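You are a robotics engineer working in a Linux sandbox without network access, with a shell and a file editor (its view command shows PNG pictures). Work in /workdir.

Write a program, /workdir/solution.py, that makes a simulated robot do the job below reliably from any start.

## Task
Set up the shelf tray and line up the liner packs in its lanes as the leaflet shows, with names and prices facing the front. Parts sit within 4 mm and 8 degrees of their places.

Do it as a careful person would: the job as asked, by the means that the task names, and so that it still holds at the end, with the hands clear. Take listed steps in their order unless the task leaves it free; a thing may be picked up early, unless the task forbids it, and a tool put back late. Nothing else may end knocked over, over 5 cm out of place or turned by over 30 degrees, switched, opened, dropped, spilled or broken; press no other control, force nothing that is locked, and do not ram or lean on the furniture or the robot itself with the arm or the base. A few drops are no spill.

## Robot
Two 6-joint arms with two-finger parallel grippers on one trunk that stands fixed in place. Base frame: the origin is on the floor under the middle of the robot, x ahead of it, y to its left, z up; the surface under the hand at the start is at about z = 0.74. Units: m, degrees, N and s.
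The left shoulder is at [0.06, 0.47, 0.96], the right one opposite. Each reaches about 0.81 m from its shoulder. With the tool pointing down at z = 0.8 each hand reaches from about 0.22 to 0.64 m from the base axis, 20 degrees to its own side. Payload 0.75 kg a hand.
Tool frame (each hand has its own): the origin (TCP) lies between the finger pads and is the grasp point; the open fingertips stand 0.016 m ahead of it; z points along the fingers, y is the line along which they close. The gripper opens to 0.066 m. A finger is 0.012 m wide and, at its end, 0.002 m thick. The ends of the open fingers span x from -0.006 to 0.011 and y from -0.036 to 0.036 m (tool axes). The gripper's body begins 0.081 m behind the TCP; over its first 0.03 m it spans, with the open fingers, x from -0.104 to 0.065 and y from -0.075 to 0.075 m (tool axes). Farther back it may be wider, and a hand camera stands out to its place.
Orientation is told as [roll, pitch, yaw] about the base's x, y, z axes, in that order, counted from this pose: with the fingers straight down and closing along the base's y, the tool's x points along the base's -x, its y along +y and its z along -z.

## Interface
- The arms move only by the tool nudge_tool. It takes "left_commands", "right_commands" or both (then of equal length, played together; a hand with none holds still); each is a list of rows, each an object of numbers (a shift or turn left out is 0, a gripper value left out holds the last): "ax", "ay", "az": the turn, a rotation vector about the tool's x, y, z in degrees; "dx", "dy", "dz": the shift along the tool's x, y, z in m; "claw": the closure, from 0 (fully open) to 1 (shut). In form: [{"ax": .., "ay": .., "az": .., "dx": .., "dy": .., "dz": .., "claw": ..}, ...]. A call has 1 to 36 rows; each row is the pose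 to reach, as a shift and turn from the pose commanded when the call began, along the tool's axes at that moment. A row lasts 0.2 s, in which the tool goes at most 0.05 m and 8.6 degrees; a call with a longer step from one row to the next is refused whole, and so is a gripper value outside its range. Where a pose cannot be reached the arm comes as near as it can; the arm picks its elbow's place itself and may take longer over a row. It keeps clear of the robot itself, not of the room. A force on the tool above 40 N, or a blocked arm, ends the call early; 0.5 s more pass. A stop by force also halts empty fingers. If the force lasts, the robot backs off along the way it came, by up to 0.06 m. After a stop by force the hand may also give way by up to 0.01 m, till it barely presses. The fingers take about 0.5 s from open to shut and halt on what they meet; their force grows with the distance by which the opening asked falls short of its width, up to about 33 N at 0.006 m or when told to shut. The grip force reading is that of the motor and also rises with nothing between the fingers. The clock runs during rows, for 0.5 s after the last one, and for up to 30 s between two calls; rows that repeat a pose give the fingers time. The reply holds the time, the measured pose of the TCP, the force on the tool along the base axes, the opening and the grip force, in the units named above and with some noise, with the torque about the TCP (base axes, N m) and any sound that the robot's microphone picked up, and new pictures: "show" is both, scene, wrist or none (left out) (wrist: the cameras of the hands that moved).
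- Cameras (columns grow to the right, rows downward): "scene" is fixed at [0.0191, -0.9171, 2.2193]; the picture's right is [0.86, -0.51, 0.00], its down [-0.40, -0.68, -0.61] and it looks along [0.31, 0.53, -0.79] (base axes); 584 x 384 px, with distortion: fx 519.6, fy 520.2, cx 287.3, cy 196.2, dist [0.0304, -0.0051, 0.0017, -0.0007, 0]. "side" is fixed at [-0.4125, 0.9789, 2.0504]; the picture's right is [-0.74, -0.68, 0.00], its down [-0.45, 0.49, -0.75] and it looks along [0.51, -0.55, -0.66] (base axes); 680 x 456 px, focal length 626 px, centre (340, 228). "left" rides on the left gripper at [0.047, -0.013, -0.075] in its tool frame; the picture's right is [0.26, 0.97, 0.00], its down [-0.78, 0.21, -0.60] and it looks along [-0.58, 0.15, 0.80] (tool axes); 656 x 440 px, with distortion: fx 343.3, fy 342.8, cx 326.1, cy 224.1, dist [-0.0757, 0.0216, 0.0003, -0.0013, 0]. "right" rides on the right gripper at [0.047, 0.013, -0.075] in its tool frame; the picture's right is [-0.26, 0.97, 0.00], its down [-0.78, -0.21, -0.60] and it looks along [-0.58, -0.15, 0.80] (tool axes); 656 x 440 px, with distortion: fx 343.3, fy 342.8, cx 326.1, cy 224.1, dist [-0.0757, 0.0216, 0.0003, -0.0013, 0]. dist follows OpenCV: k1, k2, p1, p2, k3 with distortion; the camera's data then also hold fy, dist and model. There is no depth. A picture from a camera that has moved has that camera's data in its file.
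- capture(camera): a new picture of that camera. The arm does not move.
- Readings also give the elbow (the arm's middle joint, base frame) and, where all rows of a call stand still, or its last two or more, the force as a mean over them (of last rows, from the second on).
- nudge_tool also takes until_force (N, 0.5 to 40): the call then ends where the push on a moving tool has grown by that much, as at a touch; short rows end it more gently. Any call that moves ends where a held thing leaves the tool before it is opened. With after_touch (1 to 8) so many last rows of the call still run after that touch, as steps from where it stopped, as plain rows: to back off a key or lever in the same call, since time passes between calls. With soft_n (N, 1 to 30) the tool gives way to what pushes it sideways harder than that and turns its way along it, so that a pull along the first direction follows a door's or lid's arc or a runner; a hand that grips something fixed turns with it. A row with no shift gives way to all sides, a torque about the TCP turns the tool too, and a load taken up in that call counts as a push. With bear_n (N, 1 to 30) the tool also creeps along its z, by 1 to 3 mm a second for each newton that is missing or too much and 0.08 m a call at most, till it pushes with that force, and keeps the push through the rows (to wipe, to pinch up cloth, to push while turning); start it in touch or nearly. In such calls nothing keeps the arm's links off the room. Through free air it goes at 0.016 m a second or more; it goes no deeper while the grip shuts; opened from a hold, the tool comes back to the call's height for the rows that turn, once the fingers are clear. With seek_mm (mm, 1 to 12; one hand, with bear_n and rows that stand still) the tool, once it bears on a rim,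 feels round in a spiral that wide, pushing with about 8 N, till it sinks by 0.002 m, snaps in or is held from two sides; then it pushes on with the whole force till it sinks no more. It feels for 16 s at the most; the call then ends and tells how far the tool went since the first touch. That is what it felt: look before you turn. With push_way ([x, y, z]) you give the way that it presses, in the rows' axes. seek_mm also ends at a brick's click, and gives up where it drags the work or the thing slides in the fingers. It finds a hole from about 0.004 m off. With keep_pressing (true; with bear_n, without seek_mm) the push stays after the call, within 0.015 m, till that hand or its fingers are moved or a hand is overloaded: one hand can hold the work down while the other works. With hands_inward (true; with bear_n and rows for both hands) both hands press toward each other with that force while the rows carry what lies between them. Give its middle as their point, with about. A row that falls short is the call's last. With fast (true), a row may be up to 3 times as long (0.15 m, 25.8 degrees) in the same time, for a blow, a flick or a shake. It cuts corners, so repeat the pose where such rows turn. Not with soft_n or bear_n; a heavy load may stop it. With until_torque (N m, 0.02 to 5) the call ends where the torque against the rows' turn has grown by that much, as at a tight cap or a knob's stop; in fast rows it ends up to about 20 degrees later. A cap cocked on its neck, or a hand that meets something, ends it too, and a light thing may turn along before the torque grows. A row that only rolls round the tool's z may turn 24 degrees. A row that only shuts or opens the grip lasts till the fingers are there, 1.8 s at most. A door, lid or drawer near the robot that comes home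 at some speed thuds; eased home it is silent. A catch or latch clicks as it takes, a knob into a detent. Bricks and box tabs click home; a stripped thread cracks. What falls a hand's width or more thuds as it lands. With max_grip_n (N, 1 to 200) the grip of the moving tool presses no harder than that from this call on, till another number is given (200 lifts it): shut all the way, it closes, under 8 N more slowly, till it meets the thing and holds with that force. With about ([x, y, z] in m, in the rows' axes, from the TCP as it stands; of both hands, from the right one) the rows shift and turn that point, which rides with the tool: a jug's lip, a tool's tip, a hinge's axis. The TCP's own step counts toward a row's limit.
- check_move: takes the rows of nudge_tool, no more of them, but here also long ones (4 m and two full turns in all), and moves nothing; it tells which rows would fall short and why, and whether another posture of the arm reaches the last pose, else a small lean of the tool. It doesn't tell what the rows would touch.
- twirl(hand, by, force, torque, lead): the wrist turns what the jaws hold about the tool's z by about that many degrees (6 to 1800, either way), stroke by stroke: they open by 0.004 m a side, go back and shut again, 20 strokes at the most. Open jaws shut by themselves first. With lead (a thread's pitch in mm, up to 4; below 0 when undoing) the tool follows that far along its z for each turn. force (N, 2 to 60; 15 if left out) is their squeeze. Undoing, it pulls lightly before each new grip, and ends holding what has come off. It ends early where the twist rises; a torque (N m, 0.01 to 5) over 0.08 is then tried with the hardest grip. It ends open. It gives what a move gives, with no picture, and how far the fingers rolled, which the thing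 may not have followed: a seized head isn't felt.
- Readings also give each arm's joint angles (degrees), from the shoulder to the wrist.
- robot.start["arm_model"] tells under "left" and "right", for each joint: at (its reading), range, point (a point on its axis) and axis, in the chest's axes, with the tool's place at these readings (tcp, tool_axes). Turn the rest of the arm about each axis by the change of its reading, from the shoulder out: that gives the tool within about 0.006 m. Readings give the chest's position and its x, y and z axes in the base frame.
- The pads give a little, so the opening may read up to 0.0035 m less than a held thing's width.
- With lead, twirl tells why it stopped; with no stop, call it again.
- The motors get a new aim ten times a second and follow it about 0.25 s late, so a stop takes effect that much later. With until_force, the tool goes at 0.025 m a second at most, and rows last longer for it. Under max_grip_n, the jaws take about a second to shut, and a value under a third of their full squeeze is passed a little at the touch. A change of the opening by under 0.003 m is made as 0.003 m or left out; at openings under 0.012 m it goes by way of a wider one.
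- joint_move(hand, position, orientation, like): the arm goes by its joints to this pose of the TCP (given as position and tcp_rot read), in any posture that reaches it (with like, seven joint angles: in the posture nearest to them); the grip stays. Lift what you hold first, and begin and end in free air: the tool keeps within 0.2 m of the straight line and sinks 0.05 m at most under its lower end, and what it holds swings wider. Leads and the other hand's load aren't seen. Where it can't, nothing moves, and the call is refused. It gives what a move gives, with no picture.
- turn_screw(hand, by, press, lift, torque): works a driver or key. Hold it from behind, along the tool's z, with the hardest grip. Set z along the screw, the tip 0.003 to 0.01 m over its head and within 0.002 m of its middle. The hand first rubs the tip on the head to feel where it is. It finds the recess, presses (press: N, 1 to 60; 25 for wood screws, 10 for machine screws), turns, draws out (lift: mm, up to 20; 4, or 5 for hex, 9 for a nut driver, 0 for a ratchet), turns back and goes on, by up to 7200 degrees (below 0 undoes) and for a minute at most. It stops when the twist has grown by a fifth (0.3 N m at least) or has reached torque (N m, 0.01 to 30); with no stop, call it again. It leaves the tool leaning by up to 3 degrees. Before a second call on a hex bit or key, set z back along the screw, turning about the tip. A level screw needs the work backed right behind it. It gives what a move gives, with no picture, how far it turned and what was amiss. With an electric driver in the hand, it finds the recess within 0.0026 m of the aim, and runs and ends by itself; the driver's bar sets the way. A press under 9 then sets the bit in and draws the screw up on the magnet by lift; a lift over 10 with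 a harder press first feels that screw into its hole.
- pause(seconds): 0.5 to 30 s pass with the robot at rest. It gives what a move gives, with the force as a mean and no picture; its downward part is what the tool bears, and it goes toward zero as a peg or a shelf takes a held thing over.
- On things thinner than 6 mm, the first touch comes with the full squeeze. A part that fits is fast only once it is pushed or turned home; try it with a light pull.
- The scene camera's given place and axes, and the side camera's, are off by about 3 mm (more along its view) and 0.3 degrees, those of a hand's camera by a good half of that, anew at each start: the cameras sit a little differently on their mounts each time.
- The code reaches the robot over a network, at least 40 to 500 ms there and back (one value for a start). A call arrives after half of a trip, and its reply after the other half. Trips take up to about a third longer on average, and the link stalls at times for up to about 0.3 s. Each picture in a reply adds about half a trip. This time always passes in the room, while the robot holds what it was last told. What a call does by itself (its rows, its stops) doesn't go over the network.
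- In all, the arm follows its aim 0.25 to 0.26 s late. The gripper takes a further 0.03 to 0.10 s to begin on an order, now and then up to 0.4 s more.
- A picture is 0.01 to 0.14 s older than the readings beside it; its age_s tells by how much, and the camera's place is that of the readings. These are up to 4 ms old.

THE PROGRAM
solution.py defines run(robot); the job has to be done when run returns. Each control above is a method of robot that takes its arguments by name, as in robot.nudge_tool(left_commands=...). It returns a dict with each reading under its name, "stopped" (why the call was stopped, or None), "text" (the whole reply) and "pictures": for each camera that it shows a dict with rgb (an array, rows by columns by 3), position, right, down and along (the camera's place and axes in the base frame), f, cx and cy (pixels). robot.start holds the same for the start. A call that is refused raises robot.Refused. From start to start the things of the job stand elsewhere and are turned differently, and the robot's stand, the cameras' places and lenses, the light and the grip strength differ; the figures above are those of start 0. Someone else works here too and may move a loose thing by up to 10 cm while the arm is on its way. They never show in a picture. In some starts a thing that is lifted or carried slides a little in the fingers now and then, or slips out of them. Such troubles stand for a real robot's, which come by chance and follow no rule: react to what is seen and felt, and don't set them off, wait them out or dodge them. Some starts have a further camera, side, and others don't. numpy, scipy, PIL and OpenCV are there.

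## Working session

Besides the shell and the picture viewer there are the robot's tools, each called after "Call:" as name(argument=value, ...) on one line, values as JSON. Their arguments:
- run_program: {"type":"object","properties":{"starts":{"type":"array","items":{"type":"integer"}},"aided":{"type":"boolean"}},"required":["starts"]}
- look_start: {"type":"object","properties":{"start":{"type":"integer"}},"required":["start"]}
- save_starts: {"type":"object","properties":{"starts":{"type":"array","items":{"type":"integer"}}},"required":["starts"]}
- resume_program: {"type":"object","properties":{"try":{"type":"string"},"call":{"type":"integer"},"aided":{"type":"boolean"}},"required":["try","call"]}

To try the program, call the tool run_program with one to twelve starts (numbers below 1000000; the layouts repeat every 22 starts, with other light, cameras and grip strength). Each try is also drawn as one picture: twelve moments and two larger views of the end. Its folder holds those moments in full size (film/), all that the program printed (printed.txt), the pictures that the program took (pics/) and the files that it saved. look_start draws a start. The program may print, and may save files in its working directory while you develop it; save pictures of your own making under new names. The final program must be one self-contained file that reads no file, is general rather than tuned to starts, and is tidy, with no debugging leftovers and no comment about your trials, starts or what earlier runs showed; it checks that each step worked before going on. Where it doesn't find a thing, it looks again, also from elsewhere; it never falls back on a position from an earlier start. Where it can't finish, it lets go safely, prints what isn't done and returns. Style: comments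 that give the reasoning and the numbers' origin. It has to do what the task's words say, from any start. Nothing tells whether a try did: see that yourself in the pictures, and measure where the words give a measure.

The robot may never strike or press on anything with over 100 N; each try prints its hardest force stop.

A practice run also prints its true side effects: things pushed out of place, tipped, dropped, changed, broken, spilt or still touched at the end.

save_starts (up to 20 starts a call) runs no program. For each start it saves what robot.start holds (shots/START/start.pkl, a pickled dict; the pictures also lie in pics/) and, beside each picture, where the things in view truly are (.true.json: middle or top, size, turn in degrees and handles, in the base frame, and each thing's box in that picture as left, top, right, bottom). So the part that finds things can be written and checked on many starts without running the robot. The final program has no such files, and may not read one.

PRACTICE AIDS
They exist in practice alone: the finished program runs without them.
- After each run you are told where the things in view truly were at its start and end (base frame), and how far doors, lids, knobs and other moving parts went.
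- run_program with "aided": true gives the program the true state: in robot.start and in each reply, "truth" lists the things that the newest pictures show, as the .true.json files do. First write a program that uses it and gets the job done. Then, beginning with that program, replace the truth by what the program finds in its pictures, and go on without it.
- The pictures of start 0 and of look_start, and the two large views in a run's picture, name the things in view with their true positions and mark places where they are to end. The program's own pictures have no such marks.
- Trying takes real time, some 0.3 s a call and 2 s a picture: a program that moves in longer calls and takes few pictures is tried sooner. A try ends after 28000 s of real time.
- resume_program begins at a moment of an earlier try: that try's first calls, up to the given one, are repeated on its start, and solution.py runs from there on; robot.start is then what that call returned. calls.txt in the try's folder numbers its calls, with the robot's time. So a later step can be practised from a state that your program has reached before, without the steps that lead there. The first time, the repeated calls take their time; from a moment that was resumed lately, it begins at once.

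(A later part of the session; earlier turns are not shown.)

Call:
run_program(starts=[25,26,27,28,29,30,31,32,33,34,35,36], aided=true)

```text
start 25: the program ran to its end; ended at 2355 s after 939 calls; force stops 3, the hardest at 40 N; side effects: none; picture: runs/032_start25/film.png
truly, at the start (base frame, m): lane divider middle [0.588, -0.16, 0.769], turned -90.0 degrees; lane divider middle [0.588, -0.21, 0.769], turned -90.0 degrees; lane divider middle [0.588, -0.26, 0.769], turned -90.0 degrees; tall back plate middle [0.588, -0.314, 0.783], turned 0.0 degrees; low front fence middle [0.588, -0.37, 0.767], turned 0.0 degrees; plain liner pack middle [0.658, 0.375, 0.778], turned -86.0 degrees; plain liner pack middle [0.658, 0.165, 0.778], turned -86.0 degrees; plain liner pack middle [0.553, 0.27, 0.778], turned -90.0 degrees; plain liner pack middle [0.448, 0.27, 0.778], turned -93.0 degrees; price ticket middle [0.418, -0.31, 0.766], turned -90.0 degrees; rose liner pack middle [0.658, 0.27, 0.778], turned -96.0 degrees; rose liner pack middle [0.553, 0.375, 0.778], turned -92.0 degrees; rose liner pack middle [0.552, 0.145, 0.778], turned 173.0 degrees; rose liner pack middle [0.448, 0.165, 0.778], turned -96.0 degrees; price ticket middle [0.418, -0.2, 0.766], turned -90.0 degrees; grey tub middle [0.418, -0.675, 0.76], turned -90.0 degrees
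truly, at the end (base frame, m): lane divider middle [0.552, 0.088, 0.775], turned -90.0 degrees; lane divider middle [0.552, 0.0, 0.775], turned -90.0 degrees; lane divider middle [0.551, -0.088, 0.775], turned -90.0 degrees; tall back plate middle [0.681, 0.001, 0.789], turned 90.0 degrees; low front fence middle [0.424, 0.0, 0.773], turned 90.0 degrees; plain liner pack middle [0.524, 0.044, 0.784], turned -90.0 degrees; plain liner pack middle [0.464, 0.044, 0.784], turned -90.0 degrees; plain liner pack middle [0.582, 0.043, 0.784], turned -90.0 degrees; plain liner pack middle [0.641, 0.044, 0.784], turned -90.0 degrees; price ticket middle [0.408, 0.045, 0.772], turned -90.0 degrees; rose liner pack middle [0.523, -0.044, 0.784], turned -90.0 degrees; rose liner pack middle [0.64, -0.043, 0.784], turned -90.0 degrees; rose liner pack middle [0.463, -0.044, 0.784], turned -90.0 degrees; rose liner pack middle [0.582, -0.046, 0.784], turned -90.0 degrees; price ticket middle [0.408, -0.043, 0.772], turned -90.0 degrees; security tag middle [0.248, -0.69, 0.75], turned -110.0 degrees
[745] !! stopped: stopped in row 5 (left hand): the force on the tool passed its limit at 40 N (the readings are from after the 
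[770] !! stopped: stopped in row 4 (left hand): the force on the tool passed its limit at 40 N (the readings are from after the 
[791] !! stopped: stopped in row 4 (left hand): the force on the tool passed its limit at 40 N (the readings are from after the 
All parts are in their places.
calls 939 time 2354.4 cpu 87

start 26: the program ran to its end; ended at 2145 s after 900 calls; force stops 0; side effects: none; picture: runs/032_start26/film.png
truly, at the start (base frame, m): lane divider middle [0.588, -0.11, 0.769], turned -90.0 degrees; lane divider middle [0.588, -0.16, 0.769], turned -90.0 degrees; lane divider middle [0.588, -0.21, 0.769], turned -90.0 degrees; tall back plate middle [0.588, -0.263, 0.783], turned 0.0 degrees; low front fence middle [0.588, -0.32, 0.767], turned 0.0 degrees; plain liner pack middle [0.658, 0.425, 0.778], turned -86.0 degrees; plain liner pack middle [0.632, 0.226, 0.778], turned -176.0 degrees; plain liner pack middle [0.568, 0.319, 0.778], turned -156.0 degrees; plain liner pack middle [0.434, 0.328, 0.778], turned -120.0 degrees; price ticket middle [0.418, -0.26, 0.766], turned -90.0 degrees; rose liner pack middle [0.658, 0.32, 0.778], turned -96.0 degrees; rose liner pack middle [0.542, 0.444, 0.778], turned -37.0 degrees; rose liner pack middle [0.553, 0.215, 0.778], turned -91.0 degrees; rose liner pack middle [0.448, 0.215, 0.778], turned -96.0 degrees; price ticket middle [0.418, -0.15, 0.766], turned -90.0 degrees; shelf tray middle [0.55, 0.05, 0.757], turned -90.0 degrees
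truly, at the end (base frame, m): lane divider middle [0.558, -0.036, 0.775], turned -90.0 degrees; lane divider middle [0.558, 0.051, 0.775], turned -90.0 degrees; lane divider middle [0.557, 0.14, 0.775], turned -90.0 degrees; tall back plate middle [0.686, 0.051, 0.789], turned 90.0 degrees; low front fence middle [0.429, 0.051, 0.773], turned 90.0 degrees; plain liner pack middle [0.469, 0.094, 0.784], turned -89.0 degrees; plain liner pack middle [0.528, 0.097, 0.784], turned -89.0 degrees; plain liner pack middle [0.587, 0.095, 0.784], turned -89.0 degrees; plain liner pack middle [0.645, 0.096, 0.784], turned -89.0 degrees; price ticket middle [0.414, 0.095, 0.772], turned -90.0 degrees; rose liner pack middle [0.47, 0.006, 0.784], turned -89.0 degrees; rose liner pack middle [0.528, 0.006, 0.784], turned -90.0 degrees; rose liner pack middle [0.645, 0.008, 0.784], turned -90.0 degrees; rose liner pack middle [0.588, 0.008, 0.784], turned -89.0 degrees; price ticket middle [0.414, 0.008, 0.772], turned -90.0 degrees; security tag middle [0.248, -0.64, 0.75], turned -110.0 degrees
[507] FREE HANDS after Stuck("the rose pack doesn't go down")
[621] !! stopped: stopped in row 8 (left hand): the held thing left the tool; the commanded pose is now the measured one
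[621] FORGET rose pack[533,446,772,-36] held
All parts are in their places.
calls 900 time 2144.3 cpu 87

start 27: the program ran to its end; ended at 2048 s after 827 calls; force stops 0; side effects: none; picture: runs/032_start27/film.png
truly, at the start (base frame, m): lane divider middle [0.588, -0.11, 0.769], turned -90.0 degrees; lane divider middle [0.588, -0.16, 0.769], turned -90.0 degrees; lane divider middle [0.588, -0.21, 0.769], turned -90.0 degrees; tall back plate middle [0.588, -0.263, 0.783], turned 0.0 degrees; low front fence middle [0.588, -0.32, 0.767], turned 0.0 degrees; plain liner pack middle [0.658, 0.425, 0.778], turned -86.0 degrees; plain liner pack middle [0.64, 0.22, 0.778], turned 49.0 degrees; plain liner pack middle [0.553, 0.329, 0.778], turned -44.0 degrees; plain liner pack middle [0.448, 0.32, 0.778], turned -93.0 degrees; price ticket middle [0.418, -0.26, 0.766], turned -90.0 degrees; rose liner pack middle [0.675, 0.312, 0.778], turned -169.0 degrees; rose liner pack middle [0.553, 0.425, 0.778], turned -92.0 degrees; rose liner pack middle [0.553, 0.215, 0.778], turned -91.0 degrees; rose liner pack middle [0.448, 0.215, 0.778], turned -96.0 degrees; price ticket middle [0.418, -0.15, 0.766], turned -90.0 degrees; shelf tray middle [0.55, 0.05, 0.757], turned -90.0 degrees
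truly, at the end (base frame, m): lane divider middle [0.558, 0.05, 0.775], turned -90.0 degrees; lane divider middle [0.558, -0.038, 0.775], turned -90.0 degrees; lane divider middle [0.558, 0.138, 0.775], turned -90.0 degrees; tall back plate middle [0.687, 0.049, 0.789], turned 90.0 degrees; low front fence middle [0.43, 0.051, 0.773], turned 90.0 degrees; plain liner pack middle [0.528, 0.095, 0.784], turned -90.0 degrees; plain liner pack middle [0.469, 0.094, 0.784], turned -90.0 degrees; plain liner pack middle [0.645, 0.093, 0.784], turned -89.0 degrees; plain liner pack middle [0.587, 0.094, 0.784], turned -90.0 degrees; price ticket middle [0.414, 0.094, 0.772], turned -90.0 degrees; rose liner pack middle [0.472, 0.007, 0.784], turned -90.0 degrees; rose liner pack middle [0.587, 0.005, 0.784], turned -90.0 degrees; rose liner pack middle [0.646, 0.005, 0.784], turned -90.0 degrees; rose liner pack middle [0.527, 0.004, 0.784], turned -90.0 degrees; price ticket middle [0.414, 0.007, 0.772], turned -90.0 degrees; security tag middle [0.248, -0.64, 0.75], turned -110.0 degrees
All parts are in their places.
calls 827 time 2047.7 cpu 82

start 28: the program ran to its end; ended at 2098 s after 814 calls; force stops 0; side effects: none; picture: runs/032_start28/film.png
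truly, at the start (base frame, m): lane divider middle [0.588, -0.11, 0.769], turned -90.0 degrees; lane divider middle [0.588, -0.16, 0.769], turned -90.0 degrees; lane divider middle [0.588, -0.21, 0.769], turned -90.0 degrees; tall back plate middle [0.588, -0.264, 0.783], turned 0.0 degrees; low front fence middle [0.588, -0.32, 0.767], turned 0.0 degrees; plain liner pack middle [0.658, 0.425, 0.778], turned -86.0 degrees; plain liner pack middle [0.658, 0.215, 0.778], turned -86.0 degrees; plain liner pack middle [0.553, 0.32, 0.778], turned -90.0 degrees; plain liner pack middle [0.448, 0.32, 0.778], turned -93.0 degrees; price ticket middle [0.418, -0.26, 0.766], turned -90.0 degrees; rose liner pack middle [0.658, 0.32, 0.778], turned -96.0 degrees; rose liner pack middle [0.553, 0.425, 0.778], turned -92.0 degrees; rose liner pack middle [0.572, 0.226, 0.778], turned -149.0 degrees; rose liner pack middle [0.448, 0.215, 0.778], turned -96.0 degrees; price ticket middle [0.418, -0.15, 0.766], turned -90.0 degrees; security tag middle [0.248, -0.64, 0.75], turned -110.0 degrees
truly, at the end (base frame, m): lane divider middle [0.558, 0.049, 0.775], turned -90.0 degrees; lane divider middle [0.558, -0.039, 0.775], turned -90.0 degrees; lane divider middle [0.558, 0.136, 0.775], turned -90.0 degrees; tall back plate middle [0.687, 0.048, 0.789], turned 90.0 degrees; low front fence middle [0.43, 0.049, 0.773], turned 90.0 degrees; plain liner pack middle [0.528, 0.093, 0.784], turned -90.0 degrees; plain liner pack middle [0.468, 0.093, 0.784], turned -90.0 degrees; plain liner pack middle [0.647, 0.092, 0.784], turned -90.0 degrees; plain liner pack middle [0.589, 0.094, 0.784], turned -90.0 degrees; price ticket middle [0.414, 0.093, 0.772], turned -90.0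 degrees; rose liner pack middle [0.471, 0.004, 0.784], turned -90.0 degrees; rose liner pack middle [0.645, 0.004, 0.784], turned -90.0 degrees; rose liner pack middle [0.529, 0.004, 0.784], turned -91.0 degrees; rose liner pack middle [0.586, 0.003, 0.784], turned -90.0 degrees; price ticket middle [0.413, 0.005, 0.772], turned -90.0 degrees; security tag middle [0.248, -0.64, 0.75], turned -110.0 degrees
[416] FORGET plain pack[661,215,748,-85] 
All parts are in their places.
calls 814 time 2098.1 cpu 83

start 29: the program ran to its end; ended at 1927 s after 774 calls; force stops 0; side effects: none; picture: runs/032_start29/film.png
truly, at the start (base frame, m): lane divider middle [0.588, -0.11, 0.769], turned -90.0 degrees; lane divider middle [0.588, -0.16, 0.769], turned -90.0 degrees; lane divider middle [0.588, -0.21, 0.769], turned -90.0 degrees; tall back plate middle [0.588, -0.264, 0.783], turned 0.0 degrees; low front fence middle [0.588, -0.32, 0.767], turned 0.0 degrees; plain liner pack middle [0.658, 0.425, 0.778], turned -86.0 degrees; plain liner pack middle [0.645, 0.198, 0.778], turned 9.0 degrees; plain liner pack middle [0.553, 0.32, 0.778], turned -90.0 degrees; plain liner pack middle [0.448, 0.32, 0.778], turned -93.0 degrees; price ticket middle [0.418, -0.26, 0.766], turned -90.0 degrees; rose liner pack middle [0.658, 0.32, 0.778], turned -96.0 degrees; rose liner pack middle [0.55, 0.444, 0.778], turned 5.0 degrees; rose liner pack middle [0.553, 0.215, 0.778], turned -91.0 degrees; rose liner pack middle [0.448, 0.215, 0.778], turned -96.0 degrees; price ticket middle [0.418, -0.15, 0.766], turned -90.0 degrees; shelf tray middle [0.55, 0.05, 0.757], turned -90.0 degrees
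truly, at the end (base frame, m): lane divider middle [0.56, 0.052, 0.775], turned -90.0 degrees; lane divider middle [0.559, 0.14, 0.775], turned -90.0 degrees; lane divider middle [0.559, -0.036, 0.775], turned -90.0 degrees; tall back plate middle [0.689, 0.051, 0.789], turned 90.0 degrees; low front fence middle [0.432, 0.051, 0.773], turned 90.0 degrees; plain liner pack middle [0.471, 0.096, 0.784], turned -90.0 degrees; plain liner pack middle [0.53, 0.094, 0.784], turned -90.0 degrees; plain liner pack middle [0.648, 0.096, 0.784], turned -90.0 degrees; plain liner pack middle [0.588, 0.094, 0.784], turned -90.0 degrees; price ticket middle [0.416, 0.095, 0.772], turned -90.0 degrees; rose liner pack middle [0.471, 0.009, 0.784], turned -90.0 degrees; rose liner pack middle [0.529, 0.007, 0.784], turned -90.0 degrees; rose liner pack middle [0.59, 0.006, 0.784], turned -90.0 degrees; rose liner pack middle [0.648, 0.007, 0.784], turned -90.0 degrees; price ticket middle [0.416, 0.008, 0.772], turned -90.0 degrees; security tag middle [0.248, -0.64, 0.75], turned -110.0 degrees
All parts are in their places.
calls 774 time 1927.3 cpu 79

start 30: the program ran to its end; ended at 1812 s after 747 calls; force stops 0; side effects: none; picture: runs/032_start30/film.png
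truly, at the start (base frame, m): lane divider middle [0.588, -0.11, 0.769], turned -90.0 degrees; lane divider middle [0.588, -0.16, 0.769], turned -90.0 degrees; lane divider middle [0.588, -0.21, 0.769], turned -90.0 degrees; tall back plate middle [0.588, -0.263, 0.783], turned 0.0 degrees; low front fence middle [0.588, -0.32, 0.767], turned 0.0 degrees; plain liner pack middle [0.657, 0.414, 0.778], turned -101.0 degrees; plain liner pack middle [0.658, 0.215, 0.778], turned -86.0 degrees; plain liner pack middle [0.54, 0.328, 0.778], turned 13.0 degrees; plain liner pack middle [0.448, 0.32, 0.778], turned -93.0 degrees; price ticket middle [0.418, -0.26, 0.766], turned -90.0 degrees; rose liner pack middle [0.658, 0.32, 0.778], turned -96.0 degrees; rose liner pack middle [0.553, 0.425, 0.778], turned -92.0 degrees; rose liner pack middle [0.553, 0.215, 0.778], turned -91.0 degrees; rose liner pack middle [0.448, 0.215, 0.778], turned -96.0 degrees; price ticket middle [0.418, -0.15, 0.766], turned -90.0 degrees; shelf tray middle [0.55, 0.05, 0.757], turned -90.0 degrees
truly, at the end (base frame, m): lane divider middle [0.559, 0.05, 0.775], turned -90.0 degrees; lane divider middle [0.559, -0.038, 0.775], turned -90.0 degrees; lane divider middle [0.559, 0.137, 0.775], turned -90.0 degrees; tall back plate middle [0.688, 0.049, 0.789], turned 90.0 degrees; low front fence middle [0.431, 0.049, 0.773], turned 90.0 degrees; plain liner pack middle [0.528, 0.093, 0.784], turned -90.0 degrees; plain liner pack middle [0.469, 0.093, 0.784], turned -89.0 degrees; plain liner pack middle [0.588, 0.093, 0.784], turned -90.0 degrees; plain liner pack middle [0.646, 0.095, 0.784], turned -89.0 degrees; price ticket middle [0.415, 0.093, 0.772], turned -90.0 degrees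; rose liner pack middle [0.47, 0.005, 0.784], turned -90.0 degrees; rose liner pack middle [0.587, 0.005, 0.784], turned -90.0 degrees; rose liner pack middle [0.529, 0.004, 0.784], turned -90.0 degrees; rose liner pack middle [0.645, 0.005, 0.784], turned -90.0 degrees; price ticket middle [0.415, 0.006, 0.772], turned -90.0 degrees; security tag middle [0.248, -0.64, 0.75], turned -110.0 degrees
All parts are in their places.
calls 747 time 1811.5 cpu 87

start 31: the program ran to its end; ended at 1905 s after 764 calls; force stops 0; side effects: none; picture: runs/032_start31/film.png
truly, at the start (base frame, m): lane divider middle [0.588, -0.11, 0.769], turned -90.0 degrees; lane divider middle [0.588, -0.16, 0.769], turned -90.0 degrees; lane divider middle [0.588, -0.21, 0.769], turned -90.0 degrees; tall back plate middle [0.588, -0.263, 0.783], turned 0.0 degrees; low front fence middle [0.588, -0.32, 0.767], turned 0.0 degrees; plain liner pack middle [0.658, 0.425, 0.778], turned -86.0 degrees; plain liner pack middle [0.633, 0.197, 0.778], turned -174.0 degrees; plain liner pack middle [0.553, 0.32, 0.778], turned -90.0 degrees; plain liner pack middle [0.448, 0.32, 0.778], turned -93.0 degrees; price ticket middle [0.418, -0.26, 0.766], turned -90.0 degrees; rose liner pack middle [0.647, 0.301, 0.778], turned -177.0 degrees; rose liner pack middle [0.553, 0.425, 0.778], turned -92.0 degrees; rose liner pack middle [0.553, 0.215, 0.778], turned -91.0 degrees; rose liner pack middle [0.448, 0.215, 0.778], turned -96.0 degrees; price ticket middle [0.418, -0.15, 0.766], turned -90.0 degrees; shelf tray middle [0.55, 0.05, 0.757], turned -90.0 degrees
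truly, at the end (base frame, m): lane divider middle [0.558, 0.051, 0.775], turned -90.0 degrees; lane divider middle [0.558, -0.037, 0.775], turned -90.0 degrees; lane divider middle [0.558, 0.139, 0.775], turned -90.0 degrees; tall back plate middle [0.687, 0.05, 0.789], turned 90.0 degrees; low front fence middle [0.43, 0.05, 0.773], turned 90.0 degrees; plain liner pack middle [0.468, 0.095, 0.784], turned -89.0 degrees; plain liner pack middle [0.529, 0.096, 0.784], turned -89.0 degrees; plain liner pack middle [0.588, 0.093, 0.784], turned -90.0 degrees; plain liner pack middle [0.645, 0.094, 0.784], turned -90.0 degrees; price ticket middle [0.414, 0.095, 0.772], turned -90.0 degrees; rose liner pack middle [0.469, 0.006, 0.784], turned -90.0 degrees; rose liner pack middle [0.644, 0.005, 0.784], turned -90.0 degrees; rose liner pack middle [0.527, 0.005, 0.784], turned -90.0 degrees; rose liner pack middle [0.586, 0.007, 0.784], turned -90.0 degrees; price ticket middle [0.414, 0.008, 0.772], turned -90.0 degrees; security tag middle [0.248, -0.64, 0.75], turned -110.0 degrees
All parts are in their places.
calls 764 time 1904.8 cpu 76

start 32: the program ran to its end; ended at 2090 s after 810 calls; force stops 1, the hardest at 40 N; side effects: none; picture: runs/032_start32/film.png
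truly, at the start (base frame, m): lane divider middle [0.588, -0.11, 0.769], turned -90.0 degrees; lane divider middle [0.588, -0.16, 0.769], turned -90.0 degrees; lane divider middle [0.588, -0.21, 0.769], turned -90.0 degrees; tall back plate middle [0.588, -0.264, 0.783], turned 0.0 degrees; low front fence middle [0.588, -0.32, 0.767], turned 0.0 degrees; plain liner pack middle [0.658, 0.425, 0.778], turned -86.0 degrees; plain liner pack middle [0.658, 0.215, 0.778], turned -86.0 degrees; plain liner pack middle [0.562, 0.307, 0.778], turned -103.0 degrees; plain liner pack middle [0.432, 0.328, 0.778], turned -132.0 degrees; price ticket middle [0.418, -0.26, 0.766], turned -90.0 degrees; rose liner pack middle [0.658, 0.32, 0.778], turned -96.0 degrees; rose liner pack middle [0.553, 0.425, 0.778], turned -92.0 degrees; rose liner pack middle [0.553, 0.215, 0.778], turned -91.0 degrees; rose liner pack middle [0.466, 0.226, 0.778], turned 121.0 degrees; price ticket middle [0.418, -0.15, 0.766], turned -90.0 degrees; shelf tray middle [0.55, 0.05, 0.757], turned -90.0 degrees
truly, at the end (base frame, m): lane divider middle [0.562, 0.05, 0.775], turned -91.0 degrees; lane divider middle [0.563, 0.138, 0.775], turned -90.0 degrees; lane divider middle [0.561, -0.038, 0.775], turned -91.0 degrees; tall back plate middle [0.691, 0.048, 0.789], turned 89.0 degrees; low front fence middle [0.434, 0.051, 0.773], turned 89.0 degrees; plain liner pack middle [0.533, 0.094, 0.784], turned -90.0 degrees; plain liner pack middle [0.473, 0.094, 0.784], turned -90.0 degrees; plain liner pack middle [0.591, 0.093, 0.784], turned -90.0 degrees; plain liner pack middle [0.649, 0.093, 0.784], turned -90.0 degrees; price ticket middle [0.419, 0.095, 0.772], turned -91.0 degrees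; rose liner pack middle [0.472, 0.007, 0.784], turned -90.0 degrees; rose liner pack middle [0.65, 0.004, 0.784], turned -91.0 degrees; rose liner pack middle [0.532, 0.006, 0.784], turned -91.0 degrees; rose liner pack middle [0.593, 0.005, 0.784], turned -91.0 degrees; price ticket middle [0.418, 0.008, 0.772], turned -90.0 degrees; security tag middle [0.248, -0.64, 0.75], turned -110.0 degrees
[220] !! stopped: stopped in row 11 (right hand): the force on the tool passed its limit at 40 N (the readings are from after th
[564] FORGET rose pack[655,316,748,-97] 
All parts are in their places.
calls 810 time 2089.8 cpu 85

start 33: the program ran to its end; ended at 1257 s after 527 calls; force stops 0; side effects: none; picture: runs/032_start33/film.png
truly, at the start (base frame, m): lane divider middle [0.588, -0.21, 0.769], turned -90.0 degrees; lane divider middle [0.588, -0.26, 0.769], turned -90.0 degrees; lane divider middle [0.588, -0.31, 0.769], turned -90.0 degrees; tall back plate middle [0.588, -0.364, 0.783], turned 0.0 degrees; low front fence middle [0.588, -0.42, 0.767], turned 0.0 degrees; plain liner pack middle [0.672, 0.338, 0.778], turned 36.0 degrees; plain liner pack middle [0.658, 0.115, 0.778], turned -86.0 degrees; plain liner pack middle [0.553, 0.22, 0.778], turned -90.0 degrees; plain liner pack middle [0.448, 0.22, 0.778], turned -93.0 degrees; price ticket middle [0.418, -0.36, 0.766], turned -90.0 degrees; rose liner pack middle [0.658, 0.22, 0.778], turned -96.0 degrees; rose liner pack middle [0.553, 0.325, 0.778], turned -92.0 degrees; rose liner pack middle [0.553, 0.115, 0.778], turned -91.0 degrees; rose liner pack middle [0.448, 0.115, 0.778], turned -96.0 degrees; price ticket middle [0.418, -0.25, 0.766], turned -90.0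 degrees; shelf tray middle [0.55, -0.05, 0.757], turned -90.0 degrees
truly, at the end (base frame, m): lane divider middle [0.437, 0.038, 0.775], turned -90.0 degrees; lane divider middle [0.435, -0.138, 0.775], turned -90.0 degrees; lane divider middle [0.437, -0.05, 0.775], turned -90.0 degrees; tall back plate middle [0.566, -0.049, 0.789], turned 90.0 degrees; low front fence middle [0.588, -0.42, 0.767], turned 0.0 degrees; plain liner pack middle [0.407, -0.007, 0.784], turned -90.0 degrees; plain liner pack middle [0.347, -0.004, 0.784], turned -90.0 degrees; plain liner pack middle [0.467, -0.006, 0.784], turned -90.0 degrees; plain liner pack middle [0.526, -0.006, 0.784], turned -90.0 degrees; price ticket middle [0.418, -0.36, 0.766], turned -90.0 degrees; rose liner pack middle [0.433, 0.25, 0.778], turned 1.0 degrees; rose liner pack middle [0.553, 0.325, 0.778], turned -92.0 degrees; rose liner pack middle [0.553, 0.115, 0.778], turned -91.0 degrees; rose liner pack middle [0.448, 0.115, 0.778], turned -96.0 degrees; price ticket middle [0.418, -0.25, 0.766], turned -90.0 degrees; security tag middle [0.248, -0.74, 0.75], turned -110.0 degrees
[207] FORGET plain pack[449,220,748,-94] 
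[490] FORGET rose pack[434,250,748,1] 
[490] FORGET rose pack[555,326,748,-92] 
[490] FORGET rose pack[449,116,748,-97] 
[490] FORGET rose pack[555,113,748,-91] 
[490] FREE HANDS after Stuck('the rose pack is out of reach')
[505] FORGET rose pack[554,115,748,-91] 
[505] FORGET rose pack[436,251,748,0] 
[505] FORGET rose pack[554,324,748,-90] 
[505] FORGET rose pack[447,114,748,-96] 
[505] FREE HANDS after Stuck('the rose pack is out of reach')
[525] FORGET rose pack[448,113,748,-96] 
[525] FORGET rose pack[554,114,748,-90] 
[525] FORGET rose pack[434,251,748,0] 
[525] FORGET rose pack[554,324,748,-90] 
[525] FREE HANDS after Stuck('the rose pack is out of reach')
Not finished: the rose pack is out of reach.
Not in place: rose pack, rose pack, rose pack, rose pack, fence, plain ticket, rose ticket.
calls 527 time 1256.7 cpu 93

start 34: the program ran to its end; ended at 1885 s after 829 calls; force stops 0; side effects: none; picture: runs/032_start34/film.png
truly, at the start (base frame, m): lane divider middle [0.588, -0.11, 0.769], turned -90.0 degrees; lane divider middle [0.588, -0.16, 0.769], turned -90.0 degrees; lane divider middle [0.588, -0.21, 0.769], turned -90.0 degrees; tall back plate middle [0.588, -0.264, 0.783], turned 0.0 degrees; low front fence middle [0.588, -0.32, 0.767], turned 0.0 degrees; plain liner pack middle [0.658, 0.425, 0.778], turned -86.0 degrees; plain liner pack middle [0.658, 0.215, 0.778], turned -86.0 degrees; plain liner pack middle [0.553, 0.32, 0.778], turned -90.0 degrees; plain liner pack middle [0.448, 0.32, 0.778], turned -93.0 degrees; price ticket middle [0.418, -0.26, 0.766], turned -90.0 degrees; rose liner pack middle [0.658, 0.32, 0.778], turned -96.0 degrees; rose liner pack middle [0.563, 0.443, 0.778], turned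 -48.0 degrees; rose liner pack middle [0.553, 0.215, 0.778], turned -91.0 degrees; rose liner pack middle [0.448, 0.215, 0.778], turned -96.0 degrees; price ticket middle [0.418, -0.15, 0.766], turned -90.0 degrees; shelf tray middle [0.55, 0.05, 0.757], turned -90.0 degrees
truly, at the end (base frame, m): lane divider middle [0.56, 0.136, 0.775], turned -90.0 degrees; lane divider middle [0.559, 0.049, 0.775], turned -90.0 degrees; lane divider middle [0.559, -0.039, 0.775], turned -90.0 degrees; tall back plate middle [0.688, 0.048, 0.789], turned 90.0 degrees; low front fence middle [0.431, 0.049, 0.773], turned 90.0 degrees; plain liner pack middle [0.532, 0.094, 0.784], turned -90.0 degrees; plain liner pack middle [0.47, 0.092, 0.784], turned -89.0 degrees; plain liner pack middle [0.649, 0.092, 0.784], turned -90.0 degrees; plain liner pack middle [0.589, 0.09, 0.784], turned -90.0 degrees; price ticket middle [0.416, 0.093, 0.772], turned -90.0 degrees; rose liner pack middle [0.471, 0.005, 0.784], turned -90.0 degrees; rose liner pack middle [0.529, 0.003, 0.784], turned -90.0 degrees; rose liner pack middle [0.647, 0.003, 0.784], turned -90.0 degrees; rose liner pack middle [0.589, 0.004, 0.784], turned -90.0 degrees; price ticket middle [0.416, 0.005, 0.772], turned -90.0 degrees; security tag middle [0.248, -0.64, 0.75], turned -110.0 degrees
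[274] FORGET plain pack[552,314,748,-90] 
All parts are in their places.
calls 829 time 1884.8 cpu 92

start 35: the program ran to its end; ended at 1812 s after 809 calls; force stops 0; side effects: none; picture: runs/032_start35/film.png
truly, at the start (base frame, m): lane divider middle [0.588, -0.11, 0.769], turned -90.0 degrees; lane divider middle [0.588, -0.16, 0.769], turned -90.0 degrees; lane divider middle [0.588, -0.21, 0.769], turned -90.0 degrees; tall back plate middle [0.588, -0.264, 0.783], turned 0.0 degrees; low front fence middle [0.588, -0.32, 0.767], turned 0.0 degrees; plain liner pack middle [0.658, 0.425, 0.778], turned -86.0 degrees; plain liner pack middle [0.643, 0.215, 0.778], turned 58.0 degrees; plain liner pack middle [0.553, 0.32, 0.778], turned -90.0 degrees; plain liner pack middle [0.448, 0.32, 0.778], turned -93.0 degrees; price ticket middle [0.418, -0.26, 0.766], turned -90.0 degrees; rose liner pack middle [0.658, 0.32, 0.778], turned -96.0 degrees; rose liner pack middle [0.549, 0.443, 0.778], turned 172.0 degrees; rose liner pack middle [0.553, 0.215, 0.778], turned -91.0 degrees; rose liner pack middle [0.448, 0.215, 0.778], turned -96.0 degrees; price ticket middle [0.418, -0.15, 0.766], turned -90.0 degrees; shelf tray middle [0.55, 0.05, 0.757], turned -90.0 degrees
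truly, at the end (base frame, m): lane divider middle [0.561, 0.05, 0.775], turned -90.0 degrees; lane divider middle [0.561, 0.138, 0.775], turned -90.0 degrees; lane divider middle [0.56, -0.038, 0.775], turned -90.0 degrees; tall back plate middle [0.69, 0.048, 0.789], turned 90.0 degrees; low front fence middle [0.432, 0.051, 0.773], turned 90.0 degrees; plain liner pack middle [0.531, 0.092, 0.784], turned -90.0 degrees; plain liner pack middle [0.472, 0.094, 0.784], turned -90.0 degrees; plain liner pack middle [0.648, 0.095, 0.784], turned -90.0 degrees; plain liner pack middle [0.591, 0.092, 0.784], turned -90.0 degrees; price ticket middle [0.417, 0.094, 0.772], turned -90.0 degrees; rose liner pack middle [0.648, 0.004, 0.784], turned -90.0 degrees; rose liner pack middle [0.531, 0.005, 0.784], turned -91.0 degrees; rose liner pack middle [0.474, 0.008, 0.784], turned -90.0 degrees; rose liner pack middle [0.59, 0.005, 0.784], turned -91.0 degrees; price ticket middle [0.417, 0.008, 0.772], turned -90.0 degrees; security tag middle [0.248, -0.64, 0.75], turned -110.0 degrees
All parts are in their places.
calls 809 time 1811.5 cpu 72

start 36: the program ran to its end; ended at 2081 s after 918 calls; force stops 0; side effects: none; picture: runs/032_start36/film.png
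truly, at the start (base frame, m): lane divider middle [0.588, -0.11, 0.769], turned -90.0 degrees; lane divider middle [0.588, -0.16, 0.769], turned -90.0 degrees; lane divider middle [0.588, -0.21, 0.769], turned -90.0 degrees; tall back plate middle [0.588, -0.264, 0.783], turned 0.0 degrees; low front fence middle [0.588, -0.32, 0.767], turned 0.0 degrees; plain liner pack middle [0.658, 0.425, 0.778], turned -86.0 degrees; plain liner pack middle [0.658, 0.215, 0.778], turned -86.0 degrees; plain liner pack middle [0.553, 0.32, 0.778], turned -90.0 degrees; plain liner pack middle [0.448, 0.32, 0.778], turned -93.0 degrees; price ticket middle [0.418, -0.26, 0.766], turned -90.0 degrees; rose liner pack middle [0.639, 0.338, 0.778], turned -174.0 degrees; rose liner pack middle [0.553, 0.425, 0.778], turned -92.0 degrees; rose liner pack middle [0.543, 0.198, 0.778], turned 169.0 degrees; rose liner pack middle [0.448, 0.215, 0.778], turned -96.0 degrees; price ticket middle [0.418, -0.15, 0.766], turned -90.0 degrees; shelf tray middle [0.55, 0.05, 0.757], turned -90.0 degrees
truly, at the end (base frame, m): lane divider middle [0.56, 0.051, 0.775], turned -90.0 degrees; lane divider middle [0.56, -0.039, 0.775], turned -90.0 degrees; lane divider middle [0.559, 0.138, 0.775], turned -90.0 degrees; tall back plate middle [0.688, 0.05, 0.789], turned 90.0 degrees; low front fence middle [0.431, 0.049, 0.773], turned 90.0 degrees; plain liner pack middle [0.529, 0.093, 0.784], turned -89.0 degrees; plain liner pack middle [0.47, 0.093, 0.784], turned -89.0 degrees; plain liner pack middle [0.588, 0.093, 0.784], turned -89.0 degrees; plain liner pack middle [0.647, 0.094, 0.784], turned -89.0 degrees; price ticket middle [0.415, 0.092, 0.772], turned -90.0 degrees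; rose liner pack middle [0.469, 0.004, 0.784], turned -89.0 degrees; rose liner pack middle [0.648, 0.005, 0.784], turned -87.0 degrees; rose liner pack middle [0.529, 0.006, 0.784], turned -89.0 degrees; rose liner pack middle [0.597, -0.003, 0.784], turned -88.0 degrees; price ticket middle [0.416, 0.006, 0.772], turned -90.0 degrees; security tag middle [0.248, -0.64, 0.75], turned -110.0 degrees
Not in place: rose pack.
calls 918 time 2080.6 cpu 93
```

```bash
cd /workdir; diff -rq src old/src_032; grep -v "fit " runs/032_start33/say.txt | awk -F'[][]' '$2>=400 && $2<=492' | cut -c1-170; echo; grep -v "fit " runs/032_start36/say.txt | awk -F'[][]' '$2>=440' | grep -v "INSPECT [bdf]\|INSPECT plain" | cut -c1-160
```

```text
[405] DONE plain pack [ 1.4  0.1  0.5 -0.1 -0.1  0.3] TRUE [2.2 0.4 1. ] yaw -90.0 tilt 0 t 954.1
[405] grasp L rose pack[660,219,748,-97] tip [ 0.   0.  32.4] tilt 18 lean -14 cam 0.3
[416]  put at [  3.5 299.1  -0.2] tip [ 0.1 -0.  32.1] tilt 18 lean -11 cam 0.3
[432]   released rose pack[434,250,748,1] true-est [-1.2  0.1  0.3] yaw 1.0 tilt 0
[432] grasp L plain pack[659,114,748,-86] tip [ 0.   0.  32.4] tilt 42 lean -11 cam 0.7
[444]  put at [ 48.2 389.2  -0.4] tip [-0.2 -0.  33.4] tilt 42 lean -9 cam 0.7
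[456]   released plain pack[480,338,748,-87] true-est [-2.  -0.3  0.2] yaw -87.0 tilt 0
[456] grasp L plain pack[480,338,748,-87] tip [ 0.  0. 39.] tilt 0 lean 0 cam 0.0
[467]  put at [-86.6  44.2   5.5] tip [ 0.5 -0.  38.7] tilt -0 lean 0 cam 0.0
[479]   released plain pack[341,-5,753,-90] true-est [ 0.8 -0.3  1.2] yaw -90.0 tilt 0
[479] push left [-0.1 -5.7 -0.1 -0.1 -0.1  0.1] tip [  0.  -30.   29.5] tilt 0 lean 0 cam -0.4
[490] DONE plain pack [-0.7 -1.2  0.4 -0.1 -0.1  0.2] TRUE [-0.8 -0.4  1. ] yaw -90.0 tilt 0 t 1148.1
[490] FORGET rose pack[434,250,748,1] 
[490] FORGET rose pack[555,326,748,-92] 
[490] FORGET rose pack[449,116,748,-97] 
[490] FORGET rose pack[555,113,748,-91] 
[490] FREE HANDS after Stuck('the rose pack is out of reach')

[443]  put at [ 85.  -44.2   5.5] tip [ 0.7 -0.  31.8] tilt 18 lean -12 cam 0.3
[454]   released rose pack[517,2,753,-89] true-est [-2.5  1.6  1.1] yaw -89.0 tilt 0
[454] push left [  0.  -10.4   0.   -0.    0.    1.1] tip [  0.  -30.   29.5] tilt 0 lean 0 cam -0.6
[466] DONE rose pack [ 0.6 -0.2 -0.1 -0.   0.   0.2] TRUE [ 0.1 -1.2  1. ] yaw -90.0 tilt 0 t 1107.6
[466] grasp L rose pack[450,215,748,-97] tip [ 0.  0. 39.] tilt 24 lean -0 cam 0.4
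[477]  put at [ 25.8 -44.2   5.5] tip [ 0.   0.  38.5] tilt 24 lean 0 cam 0.4
[492]   released rose pack[456,3,753,-90] true-est [-1.5  1.2  1. ] yaw -90.0 tilt 0
[492] push left [  0.4 -11.4   0.   -0.   -0.    0.4] tip [  0.  -30.   29.5] tilt 0 lean -0 cam 0.3
[504] DONE rose pack [ 0.5 -0.4  0.1 -0.  -0.   0.7] TRUE [ 1.1 -0.   1. ] yaw -90.0 tilt 0 t 1195.9
[504] grasp L rose pack[546,197,748,170] tip [ 0.  0. 39.] tilt 0 lean 0 cam 0.0
[515]  put at [-33.4 -44.2   5.5] tip [ 0. -0. 39.] tilt -0 lean -0 cam -0.0
[530]   released rose pack[397,3,754,-91] true-est [-1.5  1.   0.9] yaw -91.0 tilt 0
[530] push left [  0.6 -11.4   0.1  -0.    0.   -0.3] tip [  0.  -30.   29.5] tilt 0 lean -0 cam 0.2
[542] DONE rose pack [ 0.4 -0.  -0.2  0.   0.   0.5] TRUE [1.2 0.2 1. ] yaw -90.0 tilt 0 t 1285.5
[542] grasp L rose pack[642,337,748,-173] tip [ 0.   0.  32.4] tilt -12 lean -15 cam -0.2
[553]  put at [-86.6 -44.2   5.5] tip [ 0.2 -0.  32.9] tilt -12 lean -12 cam -0.2
[568]   released rose pack[342,3,754,-90] true-est [-1.4  1.3  0.8] yaw -90.0 tilt 0
[568] push left [ 1.4 -7.4 -0.1 -0.2 -0.   0.2] tip [  0.  -30.   29.5] tilt 0 lean 0 cam -0.4
[579] DONE rose pack [ 1.9 -0.7 -0.2 -0.1  0.1  0. ] TRUE [ 3.2 -0.6  1. ] yaw -90.0 tilt 0 t 1369.5
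[599] INSPECT rose pack True [ 0.5 -0.5 -0.  -0.1  0.   0.3] TRUE [ 0.1 -1.2  1. ] yaw -90.0 tilt 0
[599] INSPECT rose pack True [ 0.5 -0.6 -0.1 -0.   0.   0.7] TRUE [ 1.1 -0.   1. ] yaw -90.0 tilt 0
[599] INSPECT rose pack True [ 0.4 -0.4 -0.2 -0.   0.   0.3] TRUE [1.2 0.2 1. ] yaw -90.0 tilt 0
[599] INSPECT rose pack True [ 1.7 -1.4  0.1 -0.1  0.   0.4] TRUE [ 3.2 -0.6  1. ] yaw -90.0 tilt 0
[632] tray off goal by [ 0.3  0.  -0.1  0.   0.   0.3]
[632] grasp R fence[591,-321,748,0] tip [ 0.  0. 24.] tilt 24 lean -0 cam 0.4
[643]  put at [-122.     0.     8.5] tip [ 0.9 -0.  23.9] tilt 24 lean -0 cam 0.4
[659]   released fence[430,47,754,91] true-est [-0.4  1.9  0.5] yaw 90.0 tilt 5
[659] DONE fence [-0.5  2.3  0.3 -0.9 -0.   0.3] TRUE [ 1.  -0.   0.5] yaw 90.0 tilt 5 t 1550.3
[659] grasp R plain ticket[420,-262,748,-90] tip [ 0.  0. 22.] tilt -12 lean 0 cam 0.2
[670]  put at [-136.8  -44.2    5.5] tip [-0.1  0.  21.9] tilt -12 lean -0 cam 0.2
[677]    measure l False plain ticket[418,4,754,-90] held true-est [-1.7  2.   0.4] yaw -90.0 tilt 0
[681]    measure l False plain ticket[417,4,753,-90]  true-est [-1.8  2.5  0.5] yaw -90.0 tilt 0
[687]   released plain ticket[417,4,753,-90] true-est [-2.   2.   0.5] yaw -90.0 tilt 0
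[687] grasp L plain ticket[417,4,753,-90] tip [ 0.  0. 22.] tilt 12 lean -0 cam 0.2
[690]    measure l False plain ticket[417,4,753,-90]  true-est [-1.9  2.   0.5] yaw -90.0 tilt 0
[700]  put at [-136.8   44.2    5.5] tip [-0.8 -0.  20.6] tilt 12 lean -0 cam 0.2
[709]    measure r False plain ticket[417,91,754,-90] held true-est [-2.1  1.1 -0.2] yaw -90.0 tilt 0
[713]   released plain ticket[417,91,753,-90] true-est [-2.   0.9  0.5] yaw -90.0 tilt 0
[713] DONE plain ticket [ 0.4  0.6  0.1 -0.3 -0.  -0.1] TRUE [ 2.2 -0.2  0.5] yaw -90.0 tilt 0 t 1681.3
[713] grasp R rose ticket[421,-151,748,-90] tip [ 0.  0. 22.] tilt -12 lean 0 cam 0.2
[723]  put at [-136.8  -44.2    5.5] tip [-0.3  0.  21.7] tilt -12 lean -0 cam 0.2
[731]    measure l False rose ticket[418,4,754,-90] held true-est [-1.8  2.1  0.3] yaw -90.0 tilt 0
[735]    measure l False rose ticket[417,4,754,-90]  true-est [-0.9  2.3  0.5] yaw -90.0 tilt 0
[737]   released rose ticket[417,4,753,-90] true-est [-1.   1.8  0.5] yaw -90.0 tilt 0
[737] DONE rose ticket [-0.4  0.2  0.2 -0.6 -0.1 -0.1] TRUE [-0.2  0.8  0.5] yaw -90.0 tilt 0 t 1739.6
[766] INSPECT rose pack True [ 0.2 -1.4  0.2 -0.1 -0.   0.5] TRUE [-0.2 -2.   1. ] yaw -89.0 tilt 0
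[766] INSPECT rose pack True [ 0.2 -1.   0.2 -0.1 -0.   1.1] TRUE [-0.2 -1.8  1. ] yaw -89.0 tilt 0
[766] INSPECT rose pack True [ 0.5  0.2 -0.  -0.1 -0.1 -0.2] TRUE [ 0.8 -1.6  1. ] yaw -90.0 tilt 0
[766] INSPECT rose pack False [ 1.8  6.1 -0.5 -0.2 -0.  -2.3] TRUE [2.8 5.6 1. ] yaw -92.0 tilt 0
[766] INSPECT rose ticket True [-1.3 -0.8 -0.1  2.8 -0.1  0. ] TRUE [-0.2  0.8  0.5] yaw -90.0 tilt 0
[766] slide [array([ 1.8,  6.1, -0.5, -0.2, -0. , -2.3])]
[766] grasp L rose pack[479,2,753,-92] tip [ 0.  0. 50.] tilt 30 lean -0 cam 0.5
[776]   picked False gap 53.9
[776] slide [array([ 2.2,  6.1, -0.5, -0.1, -0.1, -2.6])]
[776] grasp L rose pack[479,2,753,-92] tip [ 0.  0. 50.] tilt 30 lean -0 cam 0.5
[796]   released rose pack[473,3,754,-89] true-est [-2.1  1.6  0.8] yaw -89.0 tilt 0
[796] DONE rose pack [-0.  -0.3 -0.1 -0.1 -0.1  0.4] TRUE [ 0.8 -0.4  1. ] yaw -89.0 tilt 0 t 1851.7
[824] INSPECT rose pack True [-1.1 -1.8 -0.3  0.  -0.   2.5] TRUE [-0.2 -2.   1. ] yaw -89.0 tilt 0
[824] INSPECT rose pack True [-0.4 -1.2 -0.6 -0.1 -0.2  0.6] TRUE [-0.2 -1.8  1. ] yaw -89.0 tilt 0
[824] INSPECT rose pack False [ 4.8  4.4 -0.3 -0.1 -0.2  3.7] TRUE [5.8 4.4 1. ] yaw -89.0 tilt 0
[824] INSPECT rose pack True [ 0.4  0.3 -0.4 -0.2 -0.   0.6] TRUE [ 0.8 -0.4  1. ] yaw -89.0 tilt 0
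[824] INSPECT rose ticket True [-2.3 -1.  -2.1  0.2 -2.5  0.2] TRUE [-0.2  0.8  0.5] yaw -90.0 tilt 0
[824] slide [array([ 4.8,  4.4, -0.3, -0.1, -0.2,  3.7])]
[824] grasp L rose pack[537,-1,754,-86] tip [ 0.  0. 50.] tilt 48 lean -0 cam 0.7
[834]   picked False gap 54.1
[834] slide [array([ 5.8,  4.5, -0.7, -0.2, -0.1,  0.1])]
[834] grasp L rose pack[537,-1,753,-90] tip [ 0.  0. 50.] tilt 48 lean -0 cam 0.7
[844]   picked False gap 54.1
[844] slide [array([ 6.1,  4.5, -0.4, -0.1, -0.1,  0.2])]
[844] grasp L rose pack[537,-2,753,-89] tip [ 0.  0. 50.] tilt 48 lean -0 cam 0.7
[858]   picked False gap 54.1
[858] slide [array([ 6. ,  4.4, -0.7, -0.2, -0.1,  0.2])]
[858] grasp L rose pack[537,-2,753,-89] tip [ 0.  0. 50.] tilt 48 lean -0 cam 0.7
[886]   released rose pack[532,5,753,-88] true-est [-2.6  0.8  1.2] yaw -89.0 tilt 0
[886] DONE rose pack [-1.4 -0.4 -0.5 -0.1 -0.   1.4] TRUE [-0.2 -1.6  1. ] yaw -89.0 tilt 0 t 2006.3
[917] INSPECT rose pack True [-0.5 -0.7 -0.1 -0.1 -0.   5.2] TRUE [ 0.8 -1.   1. ] yaw -87.0 tilt 0
[917] INSPECT rose pack False [ 8.8  7.8 -0.5 -0.3  0.1  1.9] TRUE [8.8 7.2 1. ] yaw -88.0 tilt 0
[917] INSPECT rose pack True [-1.3 -0.7 -0.1 -0.3 -0.1  1.4] TRUE [-0.2 -1.6  1. ] yaw -89.0 tilt 0
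[917] INSPECT rose pack True [ 0.6 -1.5 -0.2 -0.3 -0.1  0.9] TRUE [ 1.8 -2.4  1. ] yaw -89.0 tilt 0
[917] INSPECT rose ticket True [-1.1  0.   0.2 -1.1 -0.1  0.1] TRUE [-0.2  0.8  0.5] yaw -90.0 tilt 0
[917] FREE HANDS after None
```

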